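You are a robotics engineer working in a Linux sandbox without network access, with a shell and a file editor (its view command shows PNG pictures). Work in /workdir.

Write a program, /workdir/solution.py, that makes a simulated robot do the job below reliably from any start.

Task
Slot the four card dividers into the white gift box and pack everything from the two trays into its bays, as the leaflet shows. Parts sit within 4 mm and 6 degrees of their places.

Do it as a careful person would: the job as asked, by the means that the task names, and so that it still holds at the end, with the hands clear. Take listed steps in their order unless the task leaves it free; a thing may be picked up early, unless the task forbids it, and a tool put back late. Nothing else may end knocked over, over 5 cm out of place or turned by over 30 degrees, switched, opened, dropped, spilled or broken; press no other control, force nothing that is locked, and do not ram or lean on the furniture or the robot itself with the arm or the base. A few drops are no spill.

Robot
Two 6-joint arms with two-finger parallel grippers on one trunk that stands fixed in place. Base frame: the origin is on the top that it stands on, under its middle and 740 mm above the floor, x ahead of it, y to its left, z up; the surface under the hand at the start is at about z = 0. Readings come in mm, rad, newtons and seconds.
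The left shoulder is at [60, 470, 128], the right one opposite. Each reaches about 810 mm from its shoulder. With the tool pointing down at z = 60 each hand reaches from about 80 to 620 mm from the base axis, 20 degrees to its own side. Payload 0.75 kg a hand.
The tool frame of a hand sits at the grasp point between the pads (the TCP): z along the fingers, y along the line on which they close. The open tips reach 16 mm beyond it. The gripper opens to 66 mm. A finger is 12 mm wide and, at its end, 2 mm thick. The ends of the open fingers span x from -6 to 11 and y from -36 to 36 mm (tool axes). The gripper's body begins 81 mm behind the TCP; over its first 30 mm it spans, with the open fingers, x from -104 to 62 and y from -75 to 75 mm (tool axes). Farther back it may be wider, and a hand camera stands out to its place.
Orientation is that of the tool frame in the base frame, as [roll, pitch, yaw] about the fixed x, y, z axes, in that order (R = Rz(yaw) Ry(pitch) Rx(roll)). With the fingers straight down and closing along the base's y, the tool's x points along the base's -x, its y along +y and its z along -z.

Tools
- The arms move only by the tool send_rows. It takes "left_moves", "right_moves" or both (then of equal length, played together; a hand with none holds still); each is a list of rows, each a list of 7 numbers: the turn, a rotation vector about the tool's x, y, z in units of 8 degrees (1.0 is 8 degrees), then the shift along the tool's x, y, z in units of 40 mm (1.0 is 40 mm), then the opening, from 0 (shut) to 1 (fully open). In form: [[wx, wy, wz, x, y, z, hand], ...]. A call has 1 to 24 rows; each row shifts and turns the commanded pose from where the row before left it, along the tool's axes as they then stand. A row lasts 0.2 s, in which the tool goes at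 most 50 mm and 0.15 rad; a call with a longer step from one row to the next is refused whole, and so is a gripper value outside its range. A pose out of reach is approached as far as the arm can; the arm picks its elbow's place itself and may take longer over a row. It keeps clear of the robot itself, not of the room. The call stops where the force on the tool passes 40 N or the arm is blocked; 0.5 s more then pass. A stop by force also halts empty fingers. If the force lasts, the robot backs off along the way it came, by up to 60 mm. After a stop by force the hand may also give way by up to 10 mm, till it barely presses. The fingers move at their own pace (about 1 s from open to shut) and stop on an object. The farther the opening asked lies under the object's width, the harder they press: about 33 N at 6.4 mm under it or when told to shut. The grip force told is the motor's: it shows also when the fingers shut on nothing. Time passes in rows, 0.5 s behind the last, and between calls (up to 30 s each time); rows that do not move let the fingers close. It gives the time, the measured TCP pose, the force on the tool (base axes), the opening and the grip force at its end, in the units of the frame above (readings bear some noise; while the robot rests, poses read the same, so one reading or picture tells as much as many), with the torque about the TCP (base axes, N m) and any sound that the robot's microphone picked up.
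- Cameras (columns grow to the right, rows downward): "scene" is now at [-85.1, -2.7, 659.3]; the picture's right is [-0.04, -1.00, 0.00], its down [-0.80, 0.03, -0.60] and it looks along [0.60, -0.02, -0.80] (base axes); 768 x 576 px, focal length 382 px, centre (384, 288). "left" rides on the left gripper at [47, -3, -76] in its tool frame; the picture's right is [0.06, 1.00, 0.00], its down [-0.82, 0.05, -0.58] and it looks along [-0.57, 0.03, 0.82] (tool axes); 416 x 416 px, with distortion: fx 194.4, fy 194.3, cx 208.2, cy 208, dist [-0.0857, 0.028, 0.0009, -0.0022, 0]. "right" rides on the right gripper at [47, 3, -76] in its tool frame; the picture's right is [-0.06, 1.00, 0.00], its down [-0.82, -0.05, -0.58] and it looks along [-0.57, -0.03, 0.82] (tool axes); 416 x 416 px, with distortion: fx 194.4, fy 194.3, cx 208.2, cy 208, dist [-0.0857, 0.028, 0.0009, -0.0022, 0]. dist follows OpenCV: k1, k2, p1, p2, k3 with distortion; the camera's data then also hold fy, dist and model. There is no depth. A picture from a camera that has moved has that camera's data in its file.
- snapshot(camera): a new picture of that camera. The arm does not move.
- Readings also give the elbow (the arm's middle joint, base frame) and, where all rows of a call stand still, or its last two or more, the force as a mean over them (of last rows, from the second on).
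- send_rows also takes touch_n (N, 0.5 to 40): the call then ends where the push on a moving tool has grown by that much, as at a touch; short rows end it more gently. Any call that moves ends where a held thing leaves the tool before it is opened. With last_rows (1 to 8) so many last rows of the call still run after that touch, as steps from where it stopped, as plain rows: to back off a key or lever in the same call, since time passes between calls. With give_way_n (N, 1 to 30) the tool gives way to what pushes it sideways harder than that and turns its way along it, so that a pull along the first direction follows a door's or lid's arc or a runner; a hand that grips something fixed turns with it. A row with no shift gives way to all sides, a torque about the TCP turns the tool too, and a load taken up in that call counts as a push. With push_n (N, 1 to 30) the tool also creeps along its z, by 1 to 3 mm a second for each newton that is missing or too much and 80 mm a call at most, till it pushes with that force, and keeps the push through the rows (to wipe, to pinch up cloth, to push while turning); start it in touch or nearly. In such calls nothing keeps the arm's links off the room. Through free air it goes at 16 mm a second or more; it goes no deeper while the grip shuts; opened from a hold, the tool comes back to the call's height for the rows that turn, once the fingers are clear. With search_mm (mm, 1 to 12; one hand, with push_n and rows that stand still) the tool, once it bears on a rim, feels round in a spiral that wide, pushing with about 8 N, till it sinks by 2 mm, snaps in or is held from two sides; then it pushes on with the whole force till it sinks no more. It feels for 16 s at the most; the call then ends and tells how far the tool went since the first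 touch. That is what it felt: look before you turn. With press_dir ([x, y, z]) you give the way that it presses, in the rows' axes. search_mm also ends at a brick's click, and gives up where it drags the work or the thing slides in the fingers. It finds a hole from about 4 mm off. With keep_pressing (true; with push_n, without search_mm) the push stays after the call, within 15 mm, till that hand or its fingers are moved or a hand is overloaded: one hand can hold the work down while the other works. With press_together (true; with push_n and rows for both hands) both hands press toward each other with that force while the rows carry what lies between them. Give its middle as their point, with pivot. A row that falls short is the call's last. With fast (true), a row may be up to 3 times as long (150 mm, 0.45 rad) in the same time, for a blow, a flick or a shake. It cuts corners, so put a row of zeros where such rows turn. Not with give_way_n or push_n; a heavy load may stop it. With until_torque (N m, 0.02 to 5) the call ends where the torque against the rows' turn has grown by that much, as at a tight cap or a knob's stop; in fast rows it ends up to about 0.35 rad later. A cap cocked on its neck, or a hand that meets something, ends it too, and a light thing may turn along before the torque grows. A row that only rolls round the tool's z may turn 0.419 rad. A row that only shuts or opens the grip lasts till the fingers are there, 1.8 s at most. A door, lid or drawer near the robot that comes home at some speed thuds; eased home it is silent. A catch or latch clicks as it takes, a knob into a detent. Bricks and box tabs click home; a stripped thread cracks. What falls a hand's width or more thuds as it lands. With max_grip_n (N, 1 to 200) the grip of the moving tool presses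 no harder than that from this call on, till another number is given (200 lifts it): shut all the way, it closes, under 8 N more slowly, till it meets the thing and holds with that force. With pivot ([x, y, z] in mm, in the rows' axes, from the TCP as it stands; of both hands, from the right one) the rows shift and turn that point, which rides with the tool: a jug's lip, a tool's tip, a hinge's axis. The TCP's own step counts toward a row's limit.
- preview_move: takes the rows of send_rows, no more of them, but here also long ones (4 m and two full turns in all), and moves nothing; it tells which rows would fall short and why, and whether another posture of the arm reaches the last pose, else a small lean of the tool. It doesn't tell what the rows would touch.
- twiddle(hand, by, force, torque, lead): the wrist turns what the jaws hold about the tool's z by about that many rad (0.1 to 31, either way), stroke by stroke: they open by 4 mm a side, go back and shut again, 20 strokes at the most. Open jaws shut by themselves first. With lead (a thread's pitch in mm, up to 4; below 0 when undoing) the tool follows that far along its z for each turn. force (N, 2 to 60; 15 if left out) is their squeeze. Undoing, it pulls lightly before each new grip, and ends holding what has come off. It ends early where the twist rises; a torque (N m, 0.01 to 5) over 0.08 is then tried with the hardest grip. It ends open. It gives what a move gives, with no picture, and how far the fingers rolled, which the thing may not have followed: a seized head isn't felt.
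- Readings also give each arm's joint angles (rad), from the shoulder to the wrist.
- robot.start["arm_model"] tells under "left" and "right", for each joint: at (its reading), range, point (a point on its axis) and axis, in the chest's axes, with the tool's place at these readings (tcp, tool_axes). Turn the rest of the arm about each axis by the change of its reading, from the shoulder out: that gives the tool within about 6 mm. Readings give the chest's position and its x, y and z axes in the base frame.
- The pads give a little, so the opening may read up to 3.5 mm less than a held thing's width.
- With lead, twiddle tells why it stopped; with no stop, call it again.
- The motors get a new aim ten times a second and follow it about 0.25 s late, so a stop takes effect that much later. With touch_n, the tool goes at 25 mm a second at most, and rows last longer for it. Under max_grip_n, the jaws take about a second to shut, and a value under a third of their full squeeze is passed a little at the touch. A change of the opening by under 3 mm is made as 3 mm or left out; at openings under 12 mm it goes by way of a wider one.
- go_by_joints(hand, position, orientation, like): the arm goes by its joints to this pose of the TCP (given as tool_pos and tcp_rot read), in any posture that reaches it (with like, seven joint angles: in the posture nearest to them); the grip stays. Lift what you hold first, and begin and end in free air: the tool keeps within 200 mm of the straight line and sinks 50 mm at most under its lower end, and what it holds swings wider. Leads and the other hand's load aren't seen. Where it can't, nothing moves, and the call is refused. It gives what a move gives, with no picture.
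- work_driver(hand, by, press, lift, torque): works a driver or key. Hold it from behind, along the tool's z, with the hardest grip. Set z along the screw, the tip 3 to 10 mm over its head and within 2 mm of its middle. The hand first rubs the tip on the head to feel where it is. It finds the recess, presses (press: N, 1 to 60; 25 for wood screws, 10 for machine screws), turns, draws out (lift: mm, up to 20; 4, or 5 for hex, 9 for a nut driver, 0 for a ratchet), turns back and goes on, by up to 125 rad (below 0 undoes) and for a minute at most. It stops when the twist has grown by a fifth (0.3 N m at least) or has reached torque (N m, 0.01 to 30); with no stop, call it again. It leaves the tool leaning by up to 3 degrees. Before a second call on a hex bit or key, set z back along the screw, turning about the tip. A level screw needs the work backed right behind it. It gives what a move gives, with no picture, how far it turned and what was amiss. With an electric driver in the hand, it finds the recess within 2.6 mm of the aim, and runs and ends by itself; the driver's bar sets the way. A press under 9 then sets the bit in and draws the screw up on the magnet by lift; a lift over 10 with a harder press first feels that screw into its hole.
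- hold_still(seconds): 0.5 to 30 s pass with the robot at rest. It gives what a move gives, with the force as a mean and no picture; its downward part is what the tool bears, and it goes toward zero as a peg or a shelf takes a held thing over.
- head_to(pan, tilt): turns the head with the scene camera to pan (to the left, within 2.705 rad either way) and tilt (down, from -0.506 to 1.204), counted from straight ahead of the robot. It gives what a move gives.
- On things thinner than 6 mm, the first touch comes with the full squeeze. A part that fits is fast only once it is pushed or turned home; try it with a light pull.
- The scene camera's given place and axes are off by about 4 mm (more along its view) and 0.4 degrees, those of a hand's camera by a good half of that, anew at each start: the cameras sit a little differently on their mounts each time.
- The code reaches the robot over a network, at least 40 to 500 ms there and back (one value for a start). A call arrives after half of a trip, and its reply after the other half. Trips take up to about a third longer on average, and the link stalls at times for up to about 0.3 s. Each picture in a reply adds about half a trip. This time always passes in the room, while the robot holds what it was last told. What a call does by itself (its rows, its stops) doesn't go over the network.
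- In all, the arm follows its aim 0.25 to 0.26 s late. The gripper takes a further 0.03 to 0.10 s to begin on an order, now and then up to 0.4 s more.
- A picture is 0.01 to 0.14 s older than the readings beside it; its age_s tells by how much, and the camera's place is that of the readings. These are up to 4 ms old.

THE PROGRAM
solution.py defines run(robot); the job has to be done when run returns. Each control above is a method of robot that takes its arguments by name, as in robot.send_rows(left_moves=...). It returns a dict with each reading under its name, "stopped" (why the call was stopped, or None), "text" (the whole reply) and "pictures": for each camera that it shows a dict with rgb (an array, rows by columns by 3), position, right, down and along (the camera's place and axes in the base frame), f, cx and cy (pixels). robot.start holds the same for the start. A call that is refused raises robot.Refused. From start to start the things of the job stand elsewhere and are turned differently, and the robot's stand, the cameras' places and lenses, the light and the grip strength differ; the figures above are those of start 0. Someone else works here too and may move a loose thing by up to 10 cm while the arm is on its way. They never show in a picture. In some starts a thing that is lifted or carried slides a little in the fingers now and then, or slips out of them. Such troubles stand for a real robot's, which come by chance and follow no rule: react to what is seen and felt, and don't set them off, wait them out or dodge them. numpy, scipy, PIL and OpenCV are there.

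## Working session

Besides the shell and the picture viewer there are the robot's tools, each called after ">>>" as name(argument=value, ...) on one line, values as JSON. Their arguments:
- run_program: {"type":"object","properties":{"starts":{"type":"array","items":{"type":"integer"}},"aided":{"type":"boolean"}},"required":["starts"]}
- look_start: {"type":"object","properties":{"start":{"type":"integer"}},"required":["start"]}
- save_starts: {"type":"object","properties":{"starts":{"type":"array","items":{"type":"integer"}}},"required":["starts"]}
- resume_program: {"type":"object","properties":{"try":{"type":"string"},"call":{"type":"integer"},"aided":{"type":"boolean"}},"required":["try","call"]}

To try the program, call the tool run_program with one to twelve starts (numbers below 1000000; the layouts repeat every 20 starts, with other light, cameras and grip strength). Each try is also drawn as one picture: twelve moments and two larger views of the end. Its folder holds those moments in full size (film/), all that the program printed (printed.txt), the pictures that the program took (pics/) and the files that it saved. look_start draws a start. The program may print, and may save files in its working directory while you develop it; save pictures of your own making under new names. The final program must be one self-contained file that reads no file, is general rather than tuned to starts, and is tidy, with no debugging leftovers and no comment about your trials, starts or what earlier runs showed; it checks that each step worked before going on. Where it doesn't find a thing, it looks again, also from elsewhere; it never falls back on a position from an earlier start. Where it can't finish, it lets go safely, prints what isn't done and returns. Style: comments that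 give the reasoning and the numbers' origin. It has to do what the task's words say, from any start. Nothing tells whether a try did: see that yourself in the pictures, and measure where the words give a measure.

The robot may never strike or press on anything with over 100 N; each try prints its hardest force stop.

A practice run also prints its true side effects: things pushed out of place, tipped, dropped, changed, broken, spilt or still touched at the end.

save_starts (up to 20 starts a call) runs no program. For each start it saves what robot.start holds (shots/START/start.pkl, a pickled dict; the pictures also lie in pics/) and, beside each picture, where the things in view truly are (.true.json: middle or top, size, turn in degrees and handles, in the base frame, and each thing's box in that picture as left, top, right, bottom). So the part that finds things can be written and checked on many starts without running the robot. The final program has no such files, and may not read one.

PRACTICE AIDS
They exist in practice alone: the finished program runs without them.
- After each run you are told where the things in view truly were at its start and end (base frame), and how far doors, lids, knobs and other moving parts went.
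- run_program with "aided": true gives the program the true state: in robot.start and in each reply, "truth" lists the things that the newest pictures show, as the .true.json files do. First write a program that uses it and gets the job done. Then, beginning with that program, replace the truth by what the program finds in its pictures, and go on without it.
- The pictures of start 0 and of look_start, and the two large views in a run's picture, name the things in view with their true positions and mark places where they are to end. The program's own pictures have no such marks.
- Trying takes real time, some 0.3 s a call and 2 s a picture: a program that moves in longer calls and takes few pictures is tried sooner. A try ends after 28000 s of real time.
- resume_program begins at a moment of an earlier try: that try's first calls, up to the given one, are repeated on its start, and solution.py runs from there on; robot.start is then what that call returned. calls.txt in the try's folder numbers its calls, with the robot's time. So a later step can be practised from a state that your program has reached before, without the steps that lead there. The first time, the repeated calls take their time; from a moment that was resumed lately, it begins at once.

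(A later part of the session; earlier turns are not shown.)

View /workdir/v/a.png

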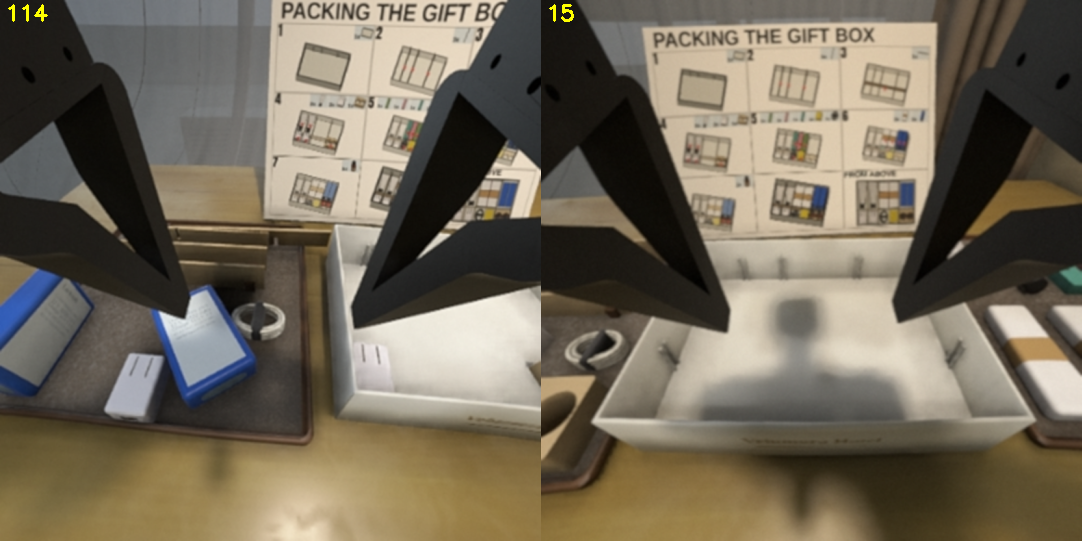

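```bash
cd /workdir && ls && wc -l src/*.py && cat build.py
```

```text
all
an1.py
an2.py
an3.py
an4.py
an5.py
an6.py
an7.py
an8.py
base.py
build.py
bundle.py
bx.py
cal7.pkl
cams.pkl
cams0.pkl
cams7.pkl
dev.py
drops.py
e1.py
e40.py
e41.py
e50.py
e51.py
e52.py
e53.py
e60.py
e61.py
e62.py
e70.py
e71.py
e72.py
e73.py
e74.py
e75.py
e76.py
e77.py
e78.py
e79.py
e80.py
e81.py
e82.py
e83.py
e84.py
ed.py
end042.txt
endv.py
ev.py
ev2.py
extra.py
f1.txt
f2.txt
fake.py
fit7.pkl
fitb0.pkl
fitb7.pkl
fric.pkl
keepout.pkl
kin.py
lk.py
lk2.py
lm.py
lz.py
lz2.py
lz3.py
mont.py
o0.txt
o1.txt
o2.txt
pics
runs
rv.py
s2.py
shapes_dev.py
shim.py
shots
sl.sh
sm.sh
solution.py
solution_042.py
src
src_016
src_019
src_025
src_026
src_027
src_030
src_032
src_040
src_041
src_042
src_old
start0
t1.py
t10.py
t100.py
t101.py
t102.py
t103.py
t104.py
t105.py
t106.py
t107.py
t108.py
t109.py
t11.py
t110.py
t12.py
t13.py
t14.py
t15.py
t16.py
t17.py
t18.py
t19.py
t2.py
t20.py
t21.py
t22.py
t23.py
t24.py
t25.py
t26.py
t27.py
t28.py
t29.py
t3.py
t30.py
t31.py
t32.py
t33.py
t34.py
t35.py
t4.py
t40.py
t41.py
t42.py
t43.py
t44.py
t45.py
t46.py
t5.py
t50.py
t51.py
t52.py
t53.py
t54.py
t55.py
t56.py
t57.py
t58.py
t59.py
t6.py
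t60.py
t61.py
t62.py
t63.py
t64.py
t65.py
t66.py
t67.py
t68.py
t69.py
t7.py
t70.py
t71.py
t72.py
t73.py
t74.py
t75.py
t76.py
t77.py
t78.py
t8.py
t80.py
t81.py
t82.py
t83.py
t84.py
t85.py
t86.py
t87.py
t88.py
t89.py
t9.py
t90.py
t91.py
t92.py
t93.pkl
t93.py
t94.py
t95.py
t96.py
t96_0.pkl
t96_1.pkl
t97.py
t98.py
t99.py
tl.py
v
x1.py
x2.py
x3.py
x4.py
x5.py
x6.py
x7.py
x8.py
zm.py
   269 src/a_geom.py
   175 src/b_view.py
   128 src/c_things.py
   217 src/d_arm.py
   128 src/e_find.py
   324 src/f_world.py
   158 src/g_rig.py
   292 src/h_survey.py
   332 src/i_plan.py
   333 src/j_skills.py
   152 src/k_job.py
  2508 total
import sys,glob
src=''.join(open(f).read() for f in sorted(glob.glob('/workdir/src/[a-z]_*.py')))
for f in sys.argv[1:]: src+='\n\n'+open(f).read()
open('/workdir/solution.py','w').write(src)
compile(src,'solution.py','exec')
```

```bash
cd /workdir && cat src/j_skills.py src/k_job.py
```

```text
# ----------------------------------------------------------------------------
# Taking and putting
# ----------------------------------------------------------------------------
def holds(arm, thing):
    """The pads give a little, so the opening reads somewhat less than the thing's width."""
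    return max(thing.grip.width - 6, 0.6) < arm.width < thing.grip.width + 4


def check_hold(arm, thing):
    if not holds(arm, thing):
        raise Trouble('the %s is not in the hand' % thing.kind)


def seat_in_hand(world, arm, thing, grip):
    """The pads centre a thing and turn it parallel to them; along them it stays as it lay."""
    world.hand_over(thing, arm)
    world.loosen(thing.at, seen_from(thing.local, np.eye(4), spread((0.3, 3, 0.3), (2, 0.3, 3))))
    squared = [1, 3, 5]
    noise = spread(0.3, (0.35, 0, 0.3 if thing.kind in DIVIDERS else 0.7))[squared][:, squared]
    design = adjoint(thing.local) @ world.block(thing.at)
    world.learn(design[squared], -step_of(thing.local @ grip.tool)[squared], noise)


def take(rig, arm, thing, grip):
    """Come down on a thing in stages, making sure at each that it is still there, and lift it."""
    world, planned = rig.world, thing.pose
    slotted = thing.kind in SNUG and thing.rides_on(world.box) and lowest(*thing.body) < FLOOR + 10

    def tool(height=0.0):
        return backed_off(levelled(thing) @ grip.tool, height)

    def check(least):
        if slotted:
            return rig.follow([arm], thing)
        world.loosen(thing.at, resting(thing.shape, thing.pose, 0.7, 0.5, 0.1, 0.7))
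        rig.follow([arm], thing, resting(thing.shape, thing.pose, 8, 6, 1, 1), least=least)
        if apart(thing.pose, planned)[0] > 6:
            world.hand_over(thing, None)  # it stays where it was seen, even if its tray has moved too
            thing.lost = True
            raise Trouble('the %s has moved' % thing.kind)

    overview = View(rig.overview())
    rig.travel(arm, tool(next((height for height in (50, 70) if room(world, thing, tool(height), OPEN + 10) >= 6), 90)))
    check(0.28)
    if thing.points == 0 and not slotted:
        thing.lost = True
        raise Trouble('the %s is not to be seen' % thing.kind)
    thing.before = overview, thing.pose
    # The insert's holes leave the fingers less room than is seen from outside.
    extras = (10,) if thing.kind == 'insert' else (24, 18, 12)
    extra = next((extra for extra in extras if room(world, thing, tool(), min(OPEN, grip.width + extra)) > 2), 6)
    rig.fingers(arm, grip.width + extra)
    depth = apply(thing.pose, thing.shape.corners)[:, 2].max() - apply(tool(), FINGERTIPS)[:, 2].min()
    rig.creep(arm, tool(depth + 6), 20, backed_off)
    check(0.25)
    if rig.creep(arm, tool(-grip.sink), 8, backed_off) > 2.5 + grip.sink:
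        raise Trouble('the fingers met something above the %s' % thing.kind)
    check(0.15)
    thing.grip = grip
    rig.fingers(arm, 0, grip.force)
    for _ in range(5):  # fingertips that press on the table stick there, till the hand eases up
        if grip.sink and arm.width > grip.width + 1:
            rig.move(arm, [raised(arm.pose, 0.3)])
            rig.fingers(arm, 0)
    check_hold(arm, thing)
    seat_in_hand(world, arm, thing, grip)
    start = arm.pose
    rig.move(arm, [raised(start, 15)], pace=4)
    rig.move(arm, [raised(start, 50)], pace=15)
    check_hold(arm, thing)


def watch_point(rig, arm, T, thing, target):
    """The pose from which the free hand best tells the height of a thing at a target, while the other hand is at T."""
    world, free = rig.world, rig.other(arm)
    working = hand_bodies(T, arm.width) + hand_bodies(raised(T, 60), arm.width)
    bodies = [(thing.shape, target)] + world.bodies(thing) + working[:4]
    view, best = View(rig.robot.start['pictures'][free.side]), (0, None)
    for yaw, pitch in itertools.product((30, 60, 90), (-25, -45)):
        for distance in range(220, 460, 30):
            X = viewpoint(free, apply(target, thing.shape.middle), -free.sign * yaw, pitch, distance)
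            hand = hand_bodies(X, OPEN)
            if reaches(free, X, 0) and apply(X, FINGERTIPS)[:, 2].min() > 105 and gap(hand, working, 30) >= 30:
                view.T = X @ free.mount
                by_height = Outline(view, bodies + hand, [0]).motion(view, bodies)[0][:, 2]
                best = max(best, (np.abs(by_height).sum(), X), key=lambda item: item[0])
                break
    return best[1]


def watchers(rig, arm, T, thing, target):
    """One camera can't tell depth, so the free hand comes to watch from the side. Gives the hands that look."""
    X = watch_point(rig, arm, T, thing, target)
    if X is None:
        return [arm]
    rig.travel(rig.other(arm), X)
    return [rig.other(arm), arm]


def draw_out(rig, arm):
    """Lift the fingers slowly out from between things, and open them when they are clear."""
    start = arm.pose
    rig.move(arm, [raised(start, 20)], pace=5)
    rig.move(arm, [rig.above(arm, raised(start, 45), RIM + 35)], pace=20)
    rig.fingers(arm, OPEN)


# The stops on the way down into the box: the height of the thing's underside, and the sideways miss
# that is allowed there. A strict stop lies just above each edge that a thing could catch on (the rim
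# at 62, ribs and dividers at 40, the insert at 34, the notches at 22), and a mere check 8 mm below it.
ANY = 99.0
SNUG_STOPS = [(68, 2.0), (57, ANY), (52, ANY), (43.5, 0.8), (32, ANY)]
STOPS = {'short divider': SNUG_STOPS, 'long divider': SNUG_STOPS + [(25.5, 1.2), (14, ANY)], 'insert': SNUG_STOPS,
         'bottle': [(72, 2.0), (50, ANY), (37.5, 0.8), (26, ANY)]}
LOOSE_STOPS = [(72, 2.0), (44, 1.5)]
# A divider is only 2 mm shorter than the box is wide. Turned a little, it passes the rim with 7 mm to
# spare, and the walls centre it as it is turned back. The insert passes the rim 3 mm off the wall.
ENTRIES = {'short divider': [pose(yaw=15), pose(yaw=-15)], 'long divider': [pose(yaw=12), pose(yaw=-12)],
           'insert': [pose(y=3)]}


class Delivery:
    """Lowering the held thing to a place and letting go of it."""

    def __init__(self, rig, arm, place):
        self.rig, self.world, self.arm, self.place = rig, rig.world, arm, place
        self.thing, self.cameras = rig.held(arm), [arm]
        self.snug = self.thing.kind in SNUG and place.holder is not None
        self.entry = min(ENTRIES.get(self.thing.kind, [pose()]), key=self.effort) if self.snug else pose()
        self.plan()

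    def effort(self, entry):
        T = raised(self.place.pose @ entry, RIM) @ inv(self.thing.local)
        return not reaches(self.arm, T, 8), strain(self.arm, T)

    def plan(self):
        """Choose the pose in which to let go, for the thing as it now sits in the fingers."""
        thing = self.thing
        self.seat = thing.local
        grip = Grip(inv(self.seat), thing.grip.width, thing.grip.force, 0)
        self.release = landing(self.world, self.arm, thing, grip, self.place.pose, 75, spare=0)[1]
        if self.release is None:
            raise Trouble('there is no room for the %s' % thing.kind)

    def bottom(self):
        return lowest(self.thing.shape, self.place.pose @ self.release)

    def aim(self, height):
        """The tool's pose for a height of the thing's underside."""
        T = self.place.pose @ between(pose(), self.entry, np.clip((height - 52) / 5, 0, 1))
        if self.snug and self.thing.kind == 'bottle' and height > 20:
            # A bottle enters its hole wherever the insert stands, and then draws that along to its place.
            holes = [self.world.of_kind('insert')[0].pose @ pose(y=y) for y in HOLES]
            T = min(holes, key=lambda hole: apart(hole, self.place.pose)[0])
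        return raised(T @ self.release, height - self.bottom()) @ inv(self.thing.local)

    def slide_since(self, seat):
        corners = self.thing.shape.corners
        return np.linalg.norm(apply(self.thing.local, corners) - apply(seat, corners), axis=1).max()

    def inspect(self):
        """Look at the thing and its place. The box is light and may have been nudged."""
        world, thing = self.world, self.thing
        check_hold(self.arm, thing)
        world.loosen(thing.at, in_fingers(thing, 0.1, 0.1))
        world.loosen(world.box.at, spread((0.5, 0.5, 0), (0, 0, 0.2)))
        self.rig.follow(self.cameras, thing, in_fingers(thing, 5, 6))

    def miss(self, height):
        """The largest sideways offset of the thing's corners from where they should be."""
        corners = apply(self.thing.local, self.thing.shape.corners)
        offsets = apply(self.arm.pose, corners) - apply(self.aim(height), corners)
        return np.abs(offsets @ self.place.pose[:3, :2]).max()

    def approach(self):
        """Bring the thing over its place, and see whether it has slid in the fingers on the way."""
        rig, arm = self.rig, self.arm
        rig.travel(arm, within_reach(arm, self.aim(98 if self.place.holder else self.bottom() + 30)))
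        if self.place.holder:
            T = self.aim(max(40, self.bottom()))
            self.cameras = watchers(rig, arm, T, self.thing, T @ self.thing.local)
        self.world.loosen(self.thing.at, in_fingers(self.thing, 0.6, 0.4))
        self.inspect()
        if self.slide_since(self.seat) > 2:
            self.plan()

    def lower(self):
        """Go from stop to stop. After a miss, rise a little and come down again; after a catch, go back."""
        stops = STOPS.get(self.thing.kind, LOOSE_STOPS) if self.place.holder else [(self.bottom() + 14, ANY)]
        last = (self.bottom() + 0.5, 1.2 if self.place.holder and self.thing.kind not in DIVIDERS else ANY)
        stops = [stop for stop in stops if stop[0] > last[0] + 6] + [last]
        at, misses, catches = 0, 0, 0
        while catches < (5 if self.snug else 3) and misses < 8:
            (height, play), seat = stops[at], self.thing.local
            self.rig.creep(self.arm, self.aim(height), 5 if self.snug else 8)
            self.inspect()
            short = self.thing.middle[2] - apply(self.aim(height) @ self.thing.local, self.thing.shape.middle)[2]
            # Past its last edge a snug thing can't catch; if it stays short there, it is already on the floor.
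            if short > 2.5 * (1 + catches * (self.snug and height == last[0])) or self.slide_since(seat) > 4:
                at, catches = max(0, at - 1), catches + 1
            elif self.miss(height) > play * (1 + misses / 4):
                misses += 1
            elif at + 1 < len(stops):
                at, misses = at + 1, 0
                continue
            else:
                return
            self.rig.move(self.arm, [within_reach(self.arm, self.aim(stops[at][0] + 8.5))], pace=4)
        raise Trouble('the %s does not go into its place' % self.thing.kind)

    def let_go(self):
        """Open a little, draw the fingers out, and see where the thing has come to rest."""
        rig, world, arm, thing = self.rig, self.world, self.arm, self.thing
        rig.fingers(arm, thing.grip.width + LET_GO + (20 if self.place.holder is None else 2 * (thing.grip.width < 10)))
        doubt = resting(thing.shape, self.place.pose, *((0.5, 0.3, 0.2, 0.2) if self.snug else (2, 2, 0.3, 0.4)))
        perches = [between(thing.pose, self.place.pose, share) for share in (0, 0.4, 1)]
        world.put(thing, self.place.holder, self.place.local, doubt)
        draw_out(rig, arm)
        for other in neighbours(world, thing, thing.pose):
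            world.loosen(other.at, resting(other.shape, other.pose, 1, 0.7))
        rig.follow(self.cameras, thing, resting(thing.shape, thing.pose, 4, 4, 0.3, 0.4), perches, 0.25)

    def run(self):
        self.approach()
        self.lower()
        self.let_go()


def ease(rig, thing, place):
    """Draw a thing toward a place close by, with the fingertips on its top. Tells whether a hand got there."""
    world = rig.world
    arm, tool = pressing(world, thing, place)
    if arm is None:
        return False
    rig.park(rig.other(arm))
    rig.travel(arm, rig.above(arm, thing.pose @ tool, RIM + 30))
    cameras = watchers(rig, arm, thing.pose @ tool, thing, thing.pose)
    world.loosen(thing.at, resting(thing.shape, thing.pose, 0.7, 0.5))
    rig.follow(cameras, thing, least=0.25)
    rig.fingers(arm, AJAR)
    rig.creep(arm, raised(thing.pose @ tool, 1), 8)
    spot, turn = apply(tool, POINT), np.clip(yaw_of(place.pose @ inv(thing.pose)), -10, 10)
    went = rig.drag(arm, (apply(place.pose, spot) - apply(thing.pose, spot)) * (1, 1, 0), turn)
    draw_out(rig, arm)
    # The fingertips may have slid, the thing may have turned about its other end, or it may still be caught up.
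    drawn = shifted(thing.pose, went - 0.6 * unit(went))
    off = inv(place.pose) @ drawn
    T = place.pose @ pose(*off[:2, 3], 0, yaw_of(off))
    world.stand(thing, T, resting(thing.shape, T, 1.5, 1.5, 0.3, 0.4))
    world.loosen(world.box.at, spread((1, 1, 0), (0, 0, 0.4)))
    rig.follow(cameras, thing, resting(thing.shape, T, 4, 4, 0.3, 0.4), [drawn, place.pose], 0.25)
    return True


def deliver(rig, thing, places):
    """Put the held thing down at the first of some places that suits it as it sits in the hand, or else aside."""
    world = rig.world
    aside = stopovers(world, thing) + stopovers(world, thing, any_way_up=True) + [last_resort(world, thing)]
    for place in places + aside:
        try:
            delivery = Delivery(rig, thing.holder, place)
        except Trouble:
            continue
        thing.tried[place.spot] += 1
        return delivery.run()
    raise Trouble('there is no room to put the %s down' % thing.kind)


def pass_across(rig, thing, meeting, goal):
    """Hold a divider out by its edges, for the other hand to take it by its faces."""
    world, giver, taker = rig.world, thing.holder, rig.other(thing.holder)
    rig.travel(giver, meeting.pose @ inv(thing.local))
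    for place, grip in itertools.product([goal] + stopovers(world, thing), GRIPS[thing.kind]):
        T = thing.pose @ grip.tool
        if (reaches(taker, T, 0, 0) and gap(hand_bodies(T, 30), hand_bodies(giver.pose, OPEN)) > 5
                and landing(world, taker, thing, grip, place.pose, 10)[1] is not None):
            break
    else:
        raise Trouble('the other hand cannot take the %s over' % thing.kind)
    rig.travel(taker, T @ pose(z=-70))
    rig.fingers(taker, 30)
    for back in (30, 10, 0):
        world.loosen(thing.at, seen_from(thing.local, pose(z=TIP), spread(0.5, 1)))
        rig.follow([taker, giver], thing, in_fingers(thing, 5, 6))
        check_hold(giver, thing)
        rig.move(taker, [thing.pose @ grip.tool @ pose(z=-back)], pace=5)
    rig.fingers(taker, 0, grip.force)
    rig.fingers(giver, OPEN)
    thing.grip = grip
    seat_in_hand(world, taker, thing, grip)
    rig.move(giver, [giver.pose @ pose(z=-60)], pace=10)
    rig.park(giver)
    check_hold(taker, thing)


def carry(rig, thing, goal):
    """One leg of a thing's way to its goal. Tells whether there is a way."""
    if thing.holder not in rig.arms:
        leg = route(rig.world, thing, goal)
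        if leg is None:
            return False
        arm, grip, stop = leg
        thing.tried[arm, grip] += 1
        take(rig, arm, thing, grip)
        if lowest(thing.shape, stop.pose) > RIM:
            pass_across(rig, thing, stop, goal)
        else:
            goal = stop
    deliver(rig, thing, [goal])
    return True


def set_aside(rig, thing):
    """After a trouble, a fresh grip is the safest. Only an upright divider can't stand on the table for one."""
    if thing.holder in rig.arms and not (thing.kind in DIVIDERS and thing.grip in GRIPS[thing.kind]):
        deliver(rig, thing, [])


def withdraw(rig):
    """After a trouble: note what has slipped from the fingers, and lift both hands clear."""
    for arm in rig.arms:
        thing = rig.held(arm)
        if thing is not None and not holds(arm, thing):
            rig.world.hand_over(thing, None)
            thing.lost, thing = True, None
        if thing is None and 0.6 < arm.width < OPEN - 2:
            rig.fingers(arm, max(arm.opening, arm.width + LET_GO))
        T = within_reach(arm, backed_off(arm.pose, 25 if thing is None else 0))
        rig.move(arm, [T, rig.above(arm, T, CLEAR)], pace=10)
        if thing is None and arm.opening < OPEN:
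            rig.fingers(arm, OPEN)


# ----------------------------------------------------------------------------
# The job
# ----------------------------------------------------------------------------
BACK, FRONT = 33.25, -60.75           # the middles of the bays behind and before the long divider
BAYS = (104.9, 57.8, -11.25, -92.65)  # and from left to right
# The leaflet's steps in their order, with the places in the box. Within a step, what stands by a wall goes first.
PACKING = [
    ('short divider', 0, SLOTS_Y[2], 0), ('short divider', 0, SLOTS_Y[1], 0), ('short divider', 0, SLOTS_Y[0], 0),
    ('long divider', SLOT_X, 0, 0),
    ('tube', BACK, BAYS[0], 0), ('tube', BACK, BAYS[1], 0),
    ('charger', FRONT, BAYS[0], 0), ('charger', FRONT, BAYS[1], 0), ('insert', FRONT, BAYS[3], 0),
    ('dental kit', BACK, BAYS[2] + 29, 0), ('cotton buds', BACK, BAYS[2] - 29, 0), ('comb', BACK, BAYS[2], 0),
    ('cable', FRONT, BAYS[2] + 21.25, 0), ('tea', FRONT, BAYS[2] - 21.25, 0),
    ('towel', BACK, BAYS[2] + 21, 16.5), ('towel', BACK, BAYS[2] - 21, 16.5),
    ('battery', BACK, BAYS[3] - 16, 0), ('battery', BACK, BAYS[3] + 16, 0),
    ('bottle', FRONT, BAYS[3] + HOLES[0], 0), ('bottle', FRONT, BAYS[3] + HOLES[1], 0),
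]
# The pictures place a thing to within 1 mm, so these aims are tighter than the task's 4 mm.
# What rolls, or would have to be taken out again for a correction, need only be fair.
GOOD, FAIR = 2.0, 2.7


def lies_within(thing, place, distance):
    """Whether a thing rests within some mm of a place. The task allows 1.5 degrees for each mm."""
    T = inv(place.pose) @ thing.pose
    turn = tilt_of(T) if thing.shape.is_round else apart(pose(), T)[1]
    shift = np.linalg.norm(apply(T, thing.shape.middle) - thing.shape.middle)
    return max(shift, turn / 1.5) < distance and not thing.lost and not isinstance(thing.holder, Arm)


def beside(world, thing, place, packed):
    """The packed things that lie next to a place, in the same layer."""
    return [other for other in neighbours(world, thing, place.pose)
            if other in packed and packed[other].local[2, 3] == place.local[2, 3]]


def make_room(rig, thing, place, packed):
    """Where the things beside a place leave a gap of less than 2 mm, draw them outward, clear of the back ribs."""
    for other in beside(rig.world, thing, place, packed) * 2:
        home = packed[other]
        if other.kind not in TALL and gap([(thing.shape, place.pose)], [other.body]) < 2:
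            outward = np.copysign(1.5, (home.local - place.local)[1, 3])
            ease(rig, other, Place(home.holder, home.local @ pose(-0.8, outward)))


def advance(rig, thing, place, packed):
    """Do the next thing that brings a thing nearer to its place."""
    world = rig.world
    easy = thing.holder is world.box and thing.kind not in SNUG + TALL
    if easy and lies_within(thing, place, 9) and tilt_of(thing.pose) < 4 and ease(rig, thing, place):
        return
    if thing.holder not in rig.arms:
        make_room(rig, thing, place, packed)
    goal = centred(world, thing, place)
    if carry(rig, thing, goal):
        return
    if not lies_within(thing, place, 25):
        clear = clearing(world, thing)
        thing.lost = clear is not None and ease(rig, thing, clear)
    elif easy and ease(rig, thing, goal):
        return
    raise Trouble('no hand can take the %s to its place' % thing.kind)


def pack(rig, thing, place, packed, leeway):
    """Bring a thing to its place. After any trouble, take stock again and go on from how things then stand.

    The leeway, in mm, widens toward 5 with each correction, so that a slight misfit in the pictures can't prolong it.
    """
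    trouble = None
    for _ in range(22):
        try:
            if trouble:
                withdraw(rig)
                review(rig)
                set_aside(rig, thing)
            trouble = None
            if lies_within(thing, place, leeway):
                return
            leeway += (5 - leeway) / 6 * lies_within(thing, place, 9)
            advance(rig, thing, place, packed)
        except Trouble as news:
            trouble = news
    if not lies_within(thing, place, 9):
        raise trouble or Trouble('the %s does not stay in its place' % thing.kind)


def pack_step(rig, step, packed):
    """Pack the nearest thing that is left of a step's kind, and set right what that has nudged."""
    world, (kind, x, y, z) = rig.world, step
    place = Place(world.box, pose(x, y, FLOOR + z))
    left = [thing for thing in world.of_kind(kind) if thing not in packed]
    if not left:
        raise Trouble('no %s was found' % kind)
    thing = min(left, key=lambda thing: apart(thing.pose, world.box.pose)[0])
    pack(rig, thing, place, packed, FAIR if kind in (*SNUG, *TALL, 'tube') else GOOD)
    packed[thing] = place
    for other in neighbours(world, thing, place.pose):
        other.covered |= other.shape.high[2] <= z
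    for other in beside(world, thing, place, packed):
        pack(rig, other, packed[other], packed, FAIR)


def look_over(rig, packed):
    """Look into the packed box from both hands, and set right what has shifted and can still be got at."""
    world = rig.world
    in_sight = [thing for thing in packed if not thing.covered]
    for thing in in_sight:
        world.loosen(thing.at, resting(thing.shape, thing.pose, 0.7, 0.4))
    for arm in rig.arms:
        rig.park(rig.other(arm))
        for x, y in ((BACK, 50), (FRONT, 20)):
            rig.travel(arm, viewpoint(arm, apply(world.box.pose, (x, arm.sign * y, 30)), 0, 0, 230))
            rig.follow([arm], world.box)
    for thing in in_sight:
        if thing.kind not in SNUG:
            pack(rig, thing, packed[thing], packed, FAIR + 0.5)


def finish(rig):
    """Put down what is still held, and take the hands away."""
    withdraw(rig)
    for arm in rig.arms:
        thing = rig.held(arm)
        if thing is not None:
            T = last_resort(rig.world, thing).pose @ inv(thing.local)
            rig.travel(arm, raised(T, 20))
            rig.creep(arm, T)
            rig.fingers(arm, OPEN)
            rig.world.hand_over(thing, None)
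        rig.park(arm)


def run(robot):
    rig, packed = Rig(robot), {}
    try:
        take_stock(rig)
        for step in PACKING:
            pack_step(rig, step, packed)
        look_over(rig, packed)
    except Trouble as trouble:
        left = ', '.join(step[0] for step in PACKING[len(packed):])
        print('Stopped: %s. Not packed: %s.' % (trouble, left or 'nothing'))
    try:
        finish(rig)
    except Trouble as trouble:
        print('The hands could not be taken away: %s.' % trouble)
    for thing, place in packed.items():
        if not lies_within(thing, place, 4):
            print('The %s does not seem to sit exactly in its place.' % thing.kind)
```

```bash
cd /workdir && cat src/i_plan.py
```

```text
# ----------------------------------------------------------------------------
# Choosing a hand and a grip
# ----------------------------------------------------------------------------
class Grip:
    """One way to hold a thing: the tool's pose on it, its width there, the squeeze in N, a cost,
    and by how much the fingers aim lower so as to feel what the thing lies on."""

    def __init__(self, tool, width, force, cost, sink=0.0):
        self.tool, self.width, self.force, self.cost, self.sink = tool, width, force, cost, sink


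def grips(spots, width, force, yaws=(0, 180), cost=0):
    """Grips from above with the fingertips at any of some spots, the best first. Leaning adds reach."""
    return [Grip(pose(*spot, yaw, pitch) @ DOWN @ pose(z=-TIP), width, force, cost + rank + abs(pitch) / 12)
            for (rank, spot), yaw, pitch in itertools.product(enumerate(spots), yaws, (0, -8, -16, -24, 8, 16))]


def turning_grips(shape, force):
    """Grips for standing a toppled thing up: across each side that fits the hand, from all round."""
    size, options = shape.high - shape.low, []
    for across, pitch, yaw in itertools.product((pose(), pose(yaw=90), pose(roll=90)), range(0, 360, 15), (0, 180)):
        T = across @ pose(pitch=pitch) @ pose(yaw=yaw)
        tool = shifted(T, shape.middle + 0.2 * size * T[:3, 2]) @ DOWN @ pose(z=min(10, size.min() - 13) - TIP)
        options.append(Grip(tool, size @ np.abs(T[:3, 1]), force, 3))
    return [grip for grip in options if grip.width < OPEN - 1]


def tube_grips():
    """A tube is turned over by way of standing on its cap, and is then taken by its crimp to face about.
    By the round cap, a hand can take it while leaning away from a wall."""
    def grip(x, depth, width, pitch, yaw, roll=0):
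        T = TUBE_AXIS @ pose(x, roll=roll) @ pose(pitch=pitch) @ pose(yaw=yaw)
        return Grip(T @ DOWN @ pose(z=depth - TIP), width, 12, 3)

    return ([grip(-18, 3, 25, *angles) for angles in itertools.product(range(-230, 51, 5), (0, 180))]
            + [grip(-46, 0, 25, *angles) for angles in itertools.product((0, -15, 15), (0, 180), (22, -22, 158, -158))]
            + [grip(47, 3, 5, 90, yaw) for yaw in (90, -90)])


def edge_grips(lengthwise):
    """A fallen divider is lifted by its edges, gently, and off its middle, which stays free for the other hand."""
    return [Grip(lengthwise @ pose(x, 0, 18, roll=roll) @ pose(0, 0, -depth, yaw, pitch) @ DOWN @ pose(z=-TIP), 36, 5,
                 abs(x) / 30 + abs(pitch) / 12 - depth / 5, 0 if depth else 2.5)
            for x, roll, yaw, (depth, pitch) in
            itertools.product((-44, 48, -72, 68), (90, -90), (0, 180), ((6, 0), (6, -15), (6, 15), (0, 0)))]


# The tips go only as deep as a safe hold needs, because the bays leave them little room. Cartons
# and soft things get a light squeeze; the thin dividers feel the full one at the first touch anyway.
GRIPS = {
    'short divider': grips([(0, 0, 20), (-12, 0, 20)], 3, 200),
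    'long divider': grips([(0, 0, 20), (0, 14, 20), (0, 56, 20)], 3, 200, (90, -90)),
    'tube': grips([(-23, 0, 7.5), (-23, 0, 9.5)], 23.5, 10),
    'charger': grips([(0, 0, 16), (-12, 0, 16), (12, 0, 16)], 33, 15),
    'insert': grips([(0, 0, 16)], 3, 15),  # by the web between its holes: it is too wide for the hand
    **dict.fromkeys(CARTONS, grips([(0, 0, 9), (-12, 0, 9), (0, 0, 11), (-30, 0, 9), (30, 0, 9)], 27, 8)),
    'cable': grips([(0, 0, 6), (0, 0, 9)], 38, 10),
    'tea': grips([(0, 0, 21)], 38, 8) + grips([(0, 0, 21)], 54, 8, (90, -90), 6),
    'towel': grips([(0, 0, 8), (-12, 0, 8), (0, 0, 10), (-26, 0, 8), (26, 0, 8)], 41, 8),
    'battery': grips([(0, 0, 50), (-15, 0, 50), (15, 0, 50)], 28, 30),
    'bottle': grips([(0, 0, 68)], 20, 25, range(0, 360, 30)),
}
TURNING_GRIPS = {
    **{kind: turning_grips(SHAPES[kind], force) for kind, force in (('battery', 33), ('bottle', 25), ('charger', 15))},
    **{kind: turning_grips(SHAPES[kind], 8) for kind in ('tea', *CARTONS)},
    # Across its thickness, the insert's holes leave the fingertips a hold only on the web between them.
    'insert': [grip for grip in turning_grips(SHAPES['insert'], 8) if grip.width > 50 or abs(grip.tool[1, 3]) < 10],
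    'tube': tube_grips(),
    'short divider': edge_grips(pose()),
    'long divider': edge_grips(pose(yaw=90)),
}
LET_GO = 4.0  # the fingers open this much wider than a thing to let go of it
AJAR = 4.0    # the opening for pressing on a thing's top
SNUG = (*DIVIDERS, 'insert', 'bottle')  # these have about 1 mm of play in their places
TALL = ('battery',)                     # and this would topple if drawn by its top
# Two things are let go beside their places by what they were measured to drift, and a tube clear of the back ribs.
OFFSETS = {'cable': (0, 1.5), 'battery': (0, -0.6), 'tube': (-0.7, 0.5)}
# Bare table that both hands reach, and beside that, where one of them can lean far to both sides.
SPARE_SPOTS = [(135, 0), (115, 0), (95, 0), (115, 75), (115, -75), (95, 75), (95, -75)]
TURNING_SPOTS = [[(110, 220 * side), (125, 170 * side), (55, 200 * side)] for side in (1, -1)]


def levelled(thing):
    """A thing's pose without a slight tilt, which the pads will take out."""
    T = thing.pose
    return T if tilt_of(T) > 7 else pose(*thing.middle, yaw_of(T)) @ inv(pose(*thing.shape.middle))


def room(world, thing, T, opening):
    """The gap between a hand at a pose and all but the thing that it handles."""
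    hand = hand_bodies(T, opening)
    return gap(hand, world.bodies(thing), min(6.0, *(lowest(*body) for body in hand)))


def reaches(arm, T, rise, spare=1.0):
    """Whether a hand gets to a pose and to one above it, its wrist unwound. Plans keep some reach spare."""
    def easy(X):
        in_range = arm.stretch(X) < 591 - 7 * spare and arm.has_room(X)
        q = arm.joints_for(X, margin=0.1 + 0.1 * spare) if in_range else None
        if q is None or abs(q[3]) > 1.5 or q[4] < 0.25:  # a nearly straight wrist would whirl round
            return False
        trunk = [(MAST, pose()), (SHOULDER, arm.foot)]
        return X[0, 3] > 220 or gap(hand_bodies(arm.chain(q)[0], OPEN), trunk) > 2 + 6 * spare

    return abs(yaw_of(T @ DOWN)) < 150 - 10 * spare and easy(raised(T, rise)) and easy(T)


def strain(arm, T):
    """A small cost for a far turned wrist and a far stretched arm."""
    return abs(yaw_of(T @ DOWN)) / 200 + max(0, arm.stretch(T) - 540) / 40


def release_height(world, thing, T, opening, most):
    """How far above a pose the hand has to stay for its fingers to be clear; None if over `most`."""
    def clear(height):
        return room(world, thing, raised(T, height), opening) > 1.0

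    low, high = 0.0, most
    if not clear(high):
        return None
    if clear(low):
        return low
    while high - low > 1:
        middle = (low + high) / 2
        low, high = (low, middle) if clear(middle) else (middle, high)
    return high


def clearance(world, thing, T, most):
    """The gap around a thing on its way down to a pose, up to a limit."""
    return gap([(thing.shape, raised(T, height)) for height in (4, 12, 24, 36)], world.bodies(thing), most)


def neighbours(world, thing, T):
    """The loose things in the box that lie next to or under a thing at a pose."""
    return [other for other in world.known(thing) if other.holder is world.box and other.kind not in SNUG
            and gap([(thing.shape, T)], [other.body], 6) < 6]


def centred(world, thing, place):
    """Where to let go for a place: up to 2 mm off it, in the middle of the room that ribs and neighbours leave."""
    place = Place(place.holder, place.local @ pose(*OFFSETS.get(thing.kind, (0, 0))))
    # Of a tube, only the corners of the thin crimp come near the ribs.
    for axis in np.eye(3)[int(thing.kind == 'tube'):2] if thing.kind not in SNUG else ():
        others = [other.body for other in world.known(thing) if axis[1] or other.kind in ('box', 'long divider')]
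        ways = np.arange(-2, 2.1, 0.5)
        gaps = [gap([(thing.shape, raised(place.pose @ pose(*way * axis), 4))], others, 1.5) for way in ways]
        place = Place(place.holder, place.local @ pose(*ways[np.argmax(gaps - np.abs(ways) / 4)] * axis))
    return place


def tippings(thing):
    """A thing's poses when tipped up about an edge of its underside, the slightest first, with a cost."""
    shape, options = thing.shape, []
    # Half of the angle at which the thing would topple, and no more than the slope of a finger's back.
    most = np.minimum((25, 20), np.arctan2(shape.high[:2], shape.middle[2]) / DEG / 2) * (thing.kind not in SNUG + TALL)
    for roll, pitch in itertools.product(range(-20, 21, 4), range(-25, 26, 5)):
        if abs(pitch) <= most[0] and abs(roll) <= most[1] and min(abs(roll), abs(pitch)) <= 5:
            X = about((np.sign(pitch) * shape.high[0], -np.sign(roll) * shape.high[1]), pose(pitch=pitch, roll=roll))
            options.append(((apply(X, shape.middle)[2] - shape.middle[2]) / 2 + (abs(roll) + abs(pitch)) / 8, X))
    return sorted(options, key=lambda item: item[0])


def landing(world, arm, thing, grip, T, limit, spare=1.0):
    """The pose, relative to its place T, in which a thing is best let go, and a cost.

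    The fingers are wedges, too thick for the gaps beside most things. Leaning away from a wall
    makes room for them, and a thing that already rests on one edge sinks flat without wandering.
    The cost is the free fall that remains, in mm, and a little for the tipping.
    """
    best = limit, None
    least = clearance(world, thing, T, 2.2) - 0.2  # tipping must not bring a thing closer to the walls on its way in
    for cost, X in tippings(thing) if tilt_of(T) < 45 else [(0, pose())]:
        # A thing that falls while tipped lands on a corner, so there the fall counts for more.
        tool, weight = T @ X @ grip.tool, 1 + cost / 15
        if cost > best[0] - 1:
            break
        height = release_height(world, thing, tool, grip.width + LET_GO, (best[0] - cost) / weight)
        if height is not None and reaches(arm, raised(tool, height), RIM + 8 - height, spare) and (
                tilt_of(X) < 1 or clearance(world, thing, raised(T @ X, height), 2.2) > least):
            # Falling flat undoes only about half of the lengthwise shift that the tipping makes.
            shift = (apply(X, thing.shape.middle) - thing.shape.middle)[0]
            best = cost + weight * height, pose(-shift / 2) @ inv(T) @ raised(T @ X, height)
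    return best


def best_grip(world, thing, start, goal, limit):
    """The cheapest way to take a thing from one pose to another: (cost, arm, grip); the limit and None if none."""
    best = limit, None, None
    for grip, arm in itertools.product(sorted(GRIPS[thing.kind], key=lambda grip: grip.cost), world.arms):
        ends = start @ grip.tool, goal @ grip.tool
        total = grip.cost + sum(strain(arm, T) for T in ends) + 1.5 * max(0, thing.tried[arm, grip] - 1)
        if (total < best[0] - 0.3 and reaches(arm, ends[0], 50) and reaches(arm, ends[1], RIM + 8)
                and room(world, thing, ends[0], grip.width + 6) > 1):
            fall, release = landing(world, arm, thing, grip, goal, min(55, 4 * (best[0] - total)))
            if release is not None:
                best = total + fall / 4, arm, grip
    return best


def pressing(world, thing, place):
    """Where to put the shut fingertips on a thing to draw it to a place: the arm, and its pose on the thing.

    A thing that is turned is drawn by the end that is farther off, else by its middle.
    """
    def off(spot):
        return (apply(place.pose, spot) - apply(thing.pose, spot))[:2]

    middle = thing.shape.middle
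    ends = [middle + (s * 0.65 * thing.shape.high[0], 0, 0) for s in (-1, 1)]
    end = max(ends, key=lambda spot: np.linalg.norm(off(spot)))
    spots = [end, middle] if np.linalg.norm(off(end) - off(middle)) > 1.0 else [middle]
    # A tube would only roll under the fingers at its round end, and roll back.
    for spot in [middle + (10, 0, 0)] if thing.kind == 'tube' else spots:
        over = apply(thing.pose, spot) + (0, 0, 100)
        depth, owner = cast([thing.body], over, np.array([[0, 0, -1.0]]))[:2]
        arms = sorted(world.arms, key=lambda arm: -arm.sign * over[1])
        for roll, pitch, arm in itertools.product((0, 8, -8, 18, -18), (0, -10, -20), arms):
            T = pose(*over[:2], over[2] - depth[0], yaw_of(place.pose), pitch, roll) @ DOWN @ inv(pose(*POINT))
            if (owner[0] == 0 and reaches(arm, T, 70, 0) and reaches(arm, shifted(T, (*off(spot), 0)), 50, 0)
                    and room(world, thing, T, AJAR) > 1):
                return arm, inv(thing.pose) @ T
    return None, None


def stopovers(world, thing, any_way_up=False):
    """Where a hand can leave a thing for a new grip: on the table, but an upright divider only in a free slot."""
    def is_open(place):
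        body = [(thing.shape, raised(place.pose, 1))]
        return (max(apart(place.pose, thing.pose)) > 15 and thing.tried[place.spot] < 3
                and gap(body, [(MAST, pose())]) > 5
                and gap(body, world.bodies(thing), 30) > (0.3 if place.holder else 20))

    stances = [UP] * (thing.kind not in DIVIDERS) + TOPPLED.get(thing.kind, []) * any_way_up
    places = [Place(world.box, pose(0, y, FLOOR)) for y in SLOTS_Y if thing.kind == 'short divider']
    places = list(filter(is_open, places))
    for up, yaw in itertools.product(stances, range(0, 360, 45) if any_way_up else (0, 90)):
        for spots in [SPARE_SPOTS] + TURNING_SPOTS * any_way_up:
            row = filter(is_open, (Place(None, laid(world, thing.shape, pose(*spot, 0, yaw), up)) for spot in spots))
            places += itertools.islice(row, 1 if any_way_up else None)
    return places


def last_resort(world, thing):
    """The roomiest place on the table for a held thing, however it sits in the fingers."""
    def merit(T):
        return (reaches(thing.holder, T @ inv(thing.local), 90, 0),
                gap([(thing.shape, T)], world.bodies(thing) + [(MAST, pose())], 20))

    poses = [pose(*spot, 0, yaw) @ DOWN @ thing.local for spot in SPARE_SPOTS for yaw in (0, 90, -90)]
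    return Place(None, max((raised(T, -lowest(thing.shape, T)) for T in poses), key=merit))


def meetings(thing):
    """Places in the air where one hand can take a divider from the other; each leans toward its own side."""
    yaws = {'short divider': (0,), 'long divider': (90, -90)}.get(thing.kind, ())
    return [Place(None, pose(190, 0, CLEAR, roll=roll) @ pose(yaw=yaw)) for roll in (50, -50) for yaw in yaws]


def can_hold(world, thing, T, arm, grip, spare):
    """Whether a hand can hold a thing at a pose, with some room to spare."""
    tool = T @ grip.tool
    return (tilt_of(tool @ DOWN) < 65 and abs(tool[2, 1]) < 0.7 and reaches(arm, tool, 90)
            and (abs(tool[2, 1]) < 0.05 or reaches(arm, backed_off(tool, 90), 0))
            and all(room(world, thing, tool, min(OPEN, grip.width + 6) + more) > 1 for more in {-6, 0, spare}))


def handholds(world, thing, T, spare):
    """The arms and grips that can hold a thing at a pose."""
    return [way for way in itertools.product(world.arms, GRIPS[thing.kind] + TURNING_GRIPS.get(thing.kind, []))
            if can_hold(world, thing, T, *way, spare)]


def righting(world, thing):
    """The first leg of the shortest way, by stopovers, that leaves a thing upright and square, or a divider at
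    a meeting of the hands; None if there is none.

    Taken with the hand leaning one way and put down with it leaning the other, a thing turns over by a quarter.
    The search goes backward from the ends, one leg at a time.
    """
    def cost(leg):
        arm, grip, place = leg
        leans = [tilt_of(T @ grip.tool @ DOWN) / 30 for T in (thing.pose, place.pose)]
        return grip.cost + grip.width / 20 + np.square(leans).sum() + thing.tried[arm, grip] / 4

    places, first = stopovers(world, thing, any_way_up=True), handholds(world, thing, levelled(thing), 0)
    ends = meetings(thing) or [place for place in places if tilt_of(place.pose) < 1
                               and (thing.shape.is_round or abs(yaw_of(place.pose)) < 1)]
    known = set()
    while ends and first:
        legs = [(*way, place) for place in ends for way in first if can_hold(world, thing, place.pose, *way, 12)]
        if legs:
            return min(legs, key=cost)
        onward = {way for place in ends for way in handholds(world, thing, place.pose, 12)} - known
        ends = [place for place in places if any(can_hold(world, thing, place.pose, *way, 12) for way in onward)]
        places, known = [place for place in places if place not in ends], known | onward
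    return None


def route(world, thing, goal):
    """The next leg of a thing's way to a place: the arm, the grip and the leg's end; None if there is no way."""
    (cost, arm, grip), stop = best_grip(world, thing, levelled(thing), goal.pose, 30), goal
    # A stopover is worth its while if it saves about 14 mm of free fall.
    for place in stopovers(world, thing) if cost > 7 else ():
        first = best_grip(world, thing, levelled(thing), place.pose, cost - 3.5)
        second = first[1] and best_grip(world, thing, place.pose, goal.pose, cost - 3.5 - first[0])
        if second and second[1]:
            cost, arm, grip, stop = 3 + first[0] + second[0], first[1], first[2], place
    if arm is not None:
        return arm, grip, stop
    onward = any(best_grip(world, thing, place.pose, goal.pose, 25)[1] for place in stopovers(world, thing))
    return righting(world, thing) if onward or thing.kind in DIVIDERS else None


def clearing(world, thing):
    """The nearest place to which a hemmed-in thing can be drawn, to lie flat where a hand gets at it; or None."""
    def play(T):
        through = pierces_wall(apply(inv(world.box.pose) @ T, thing.shape.corners))
        return gap([(thing.shape, raised(T, 2))], world.bodies(thing), 0) - 10 * through

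    # The soft arm lets a wall guide the thing along, so the way may cut into one a little.
    ways, least = apply(pose(yaw=yaw_of(world.box.pose)), np.c_[ring(1, 1, 36), np.zeros(36)]), play(thing.pose) - 4
    for distance in (5, 10, *range(15, 200, 15)):
        ways = [way for way in ways if play(shifted(thing.pose, distance * way)) > least]
        for T in sorted((shifted(thing.pose, distance * way) for way in ways), key=play, reverse=True):
            flat = laid(world, thing.shape, T, stance(thing, T))
            clear = apply(T, thing.shape.corners)[:, 0].max() < LEAFLET and play(flat) > -2
            if clear and handholds(world, thing, flat, 4):
                return Place(None, T)
    return None
```

```bash
cd /workdir && ls runs/044_start926 | head; cat sm.sh; tail -n 60 runs/044_start926/printed.txt | cut -c1-220
```

```text
calls.txt
cp00.pkl
cp01.pkl
cp02.pkl
cp03.pkl
cp04.pkl
film
film.png
final.pkl
log.txt
# sm.sh run start [n]: short story of a run, repeated lines left out
grep -E "==|TROUBLE|SEEK|RECOV|route .* None|PLACED|EASED|EVENT|STEP|STOPPED" runs/$1_start$2/log.txt | grep -v "== ease" | sed -E 's/ +/ /g; s/ [0-9]+s\]/]/; s/grip \[[^]]*\]//' | cut -c1-150 | awk '{k=$2 $3 $4 $5; if (c[k]++<2) print}' | head -${3:-40}
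```

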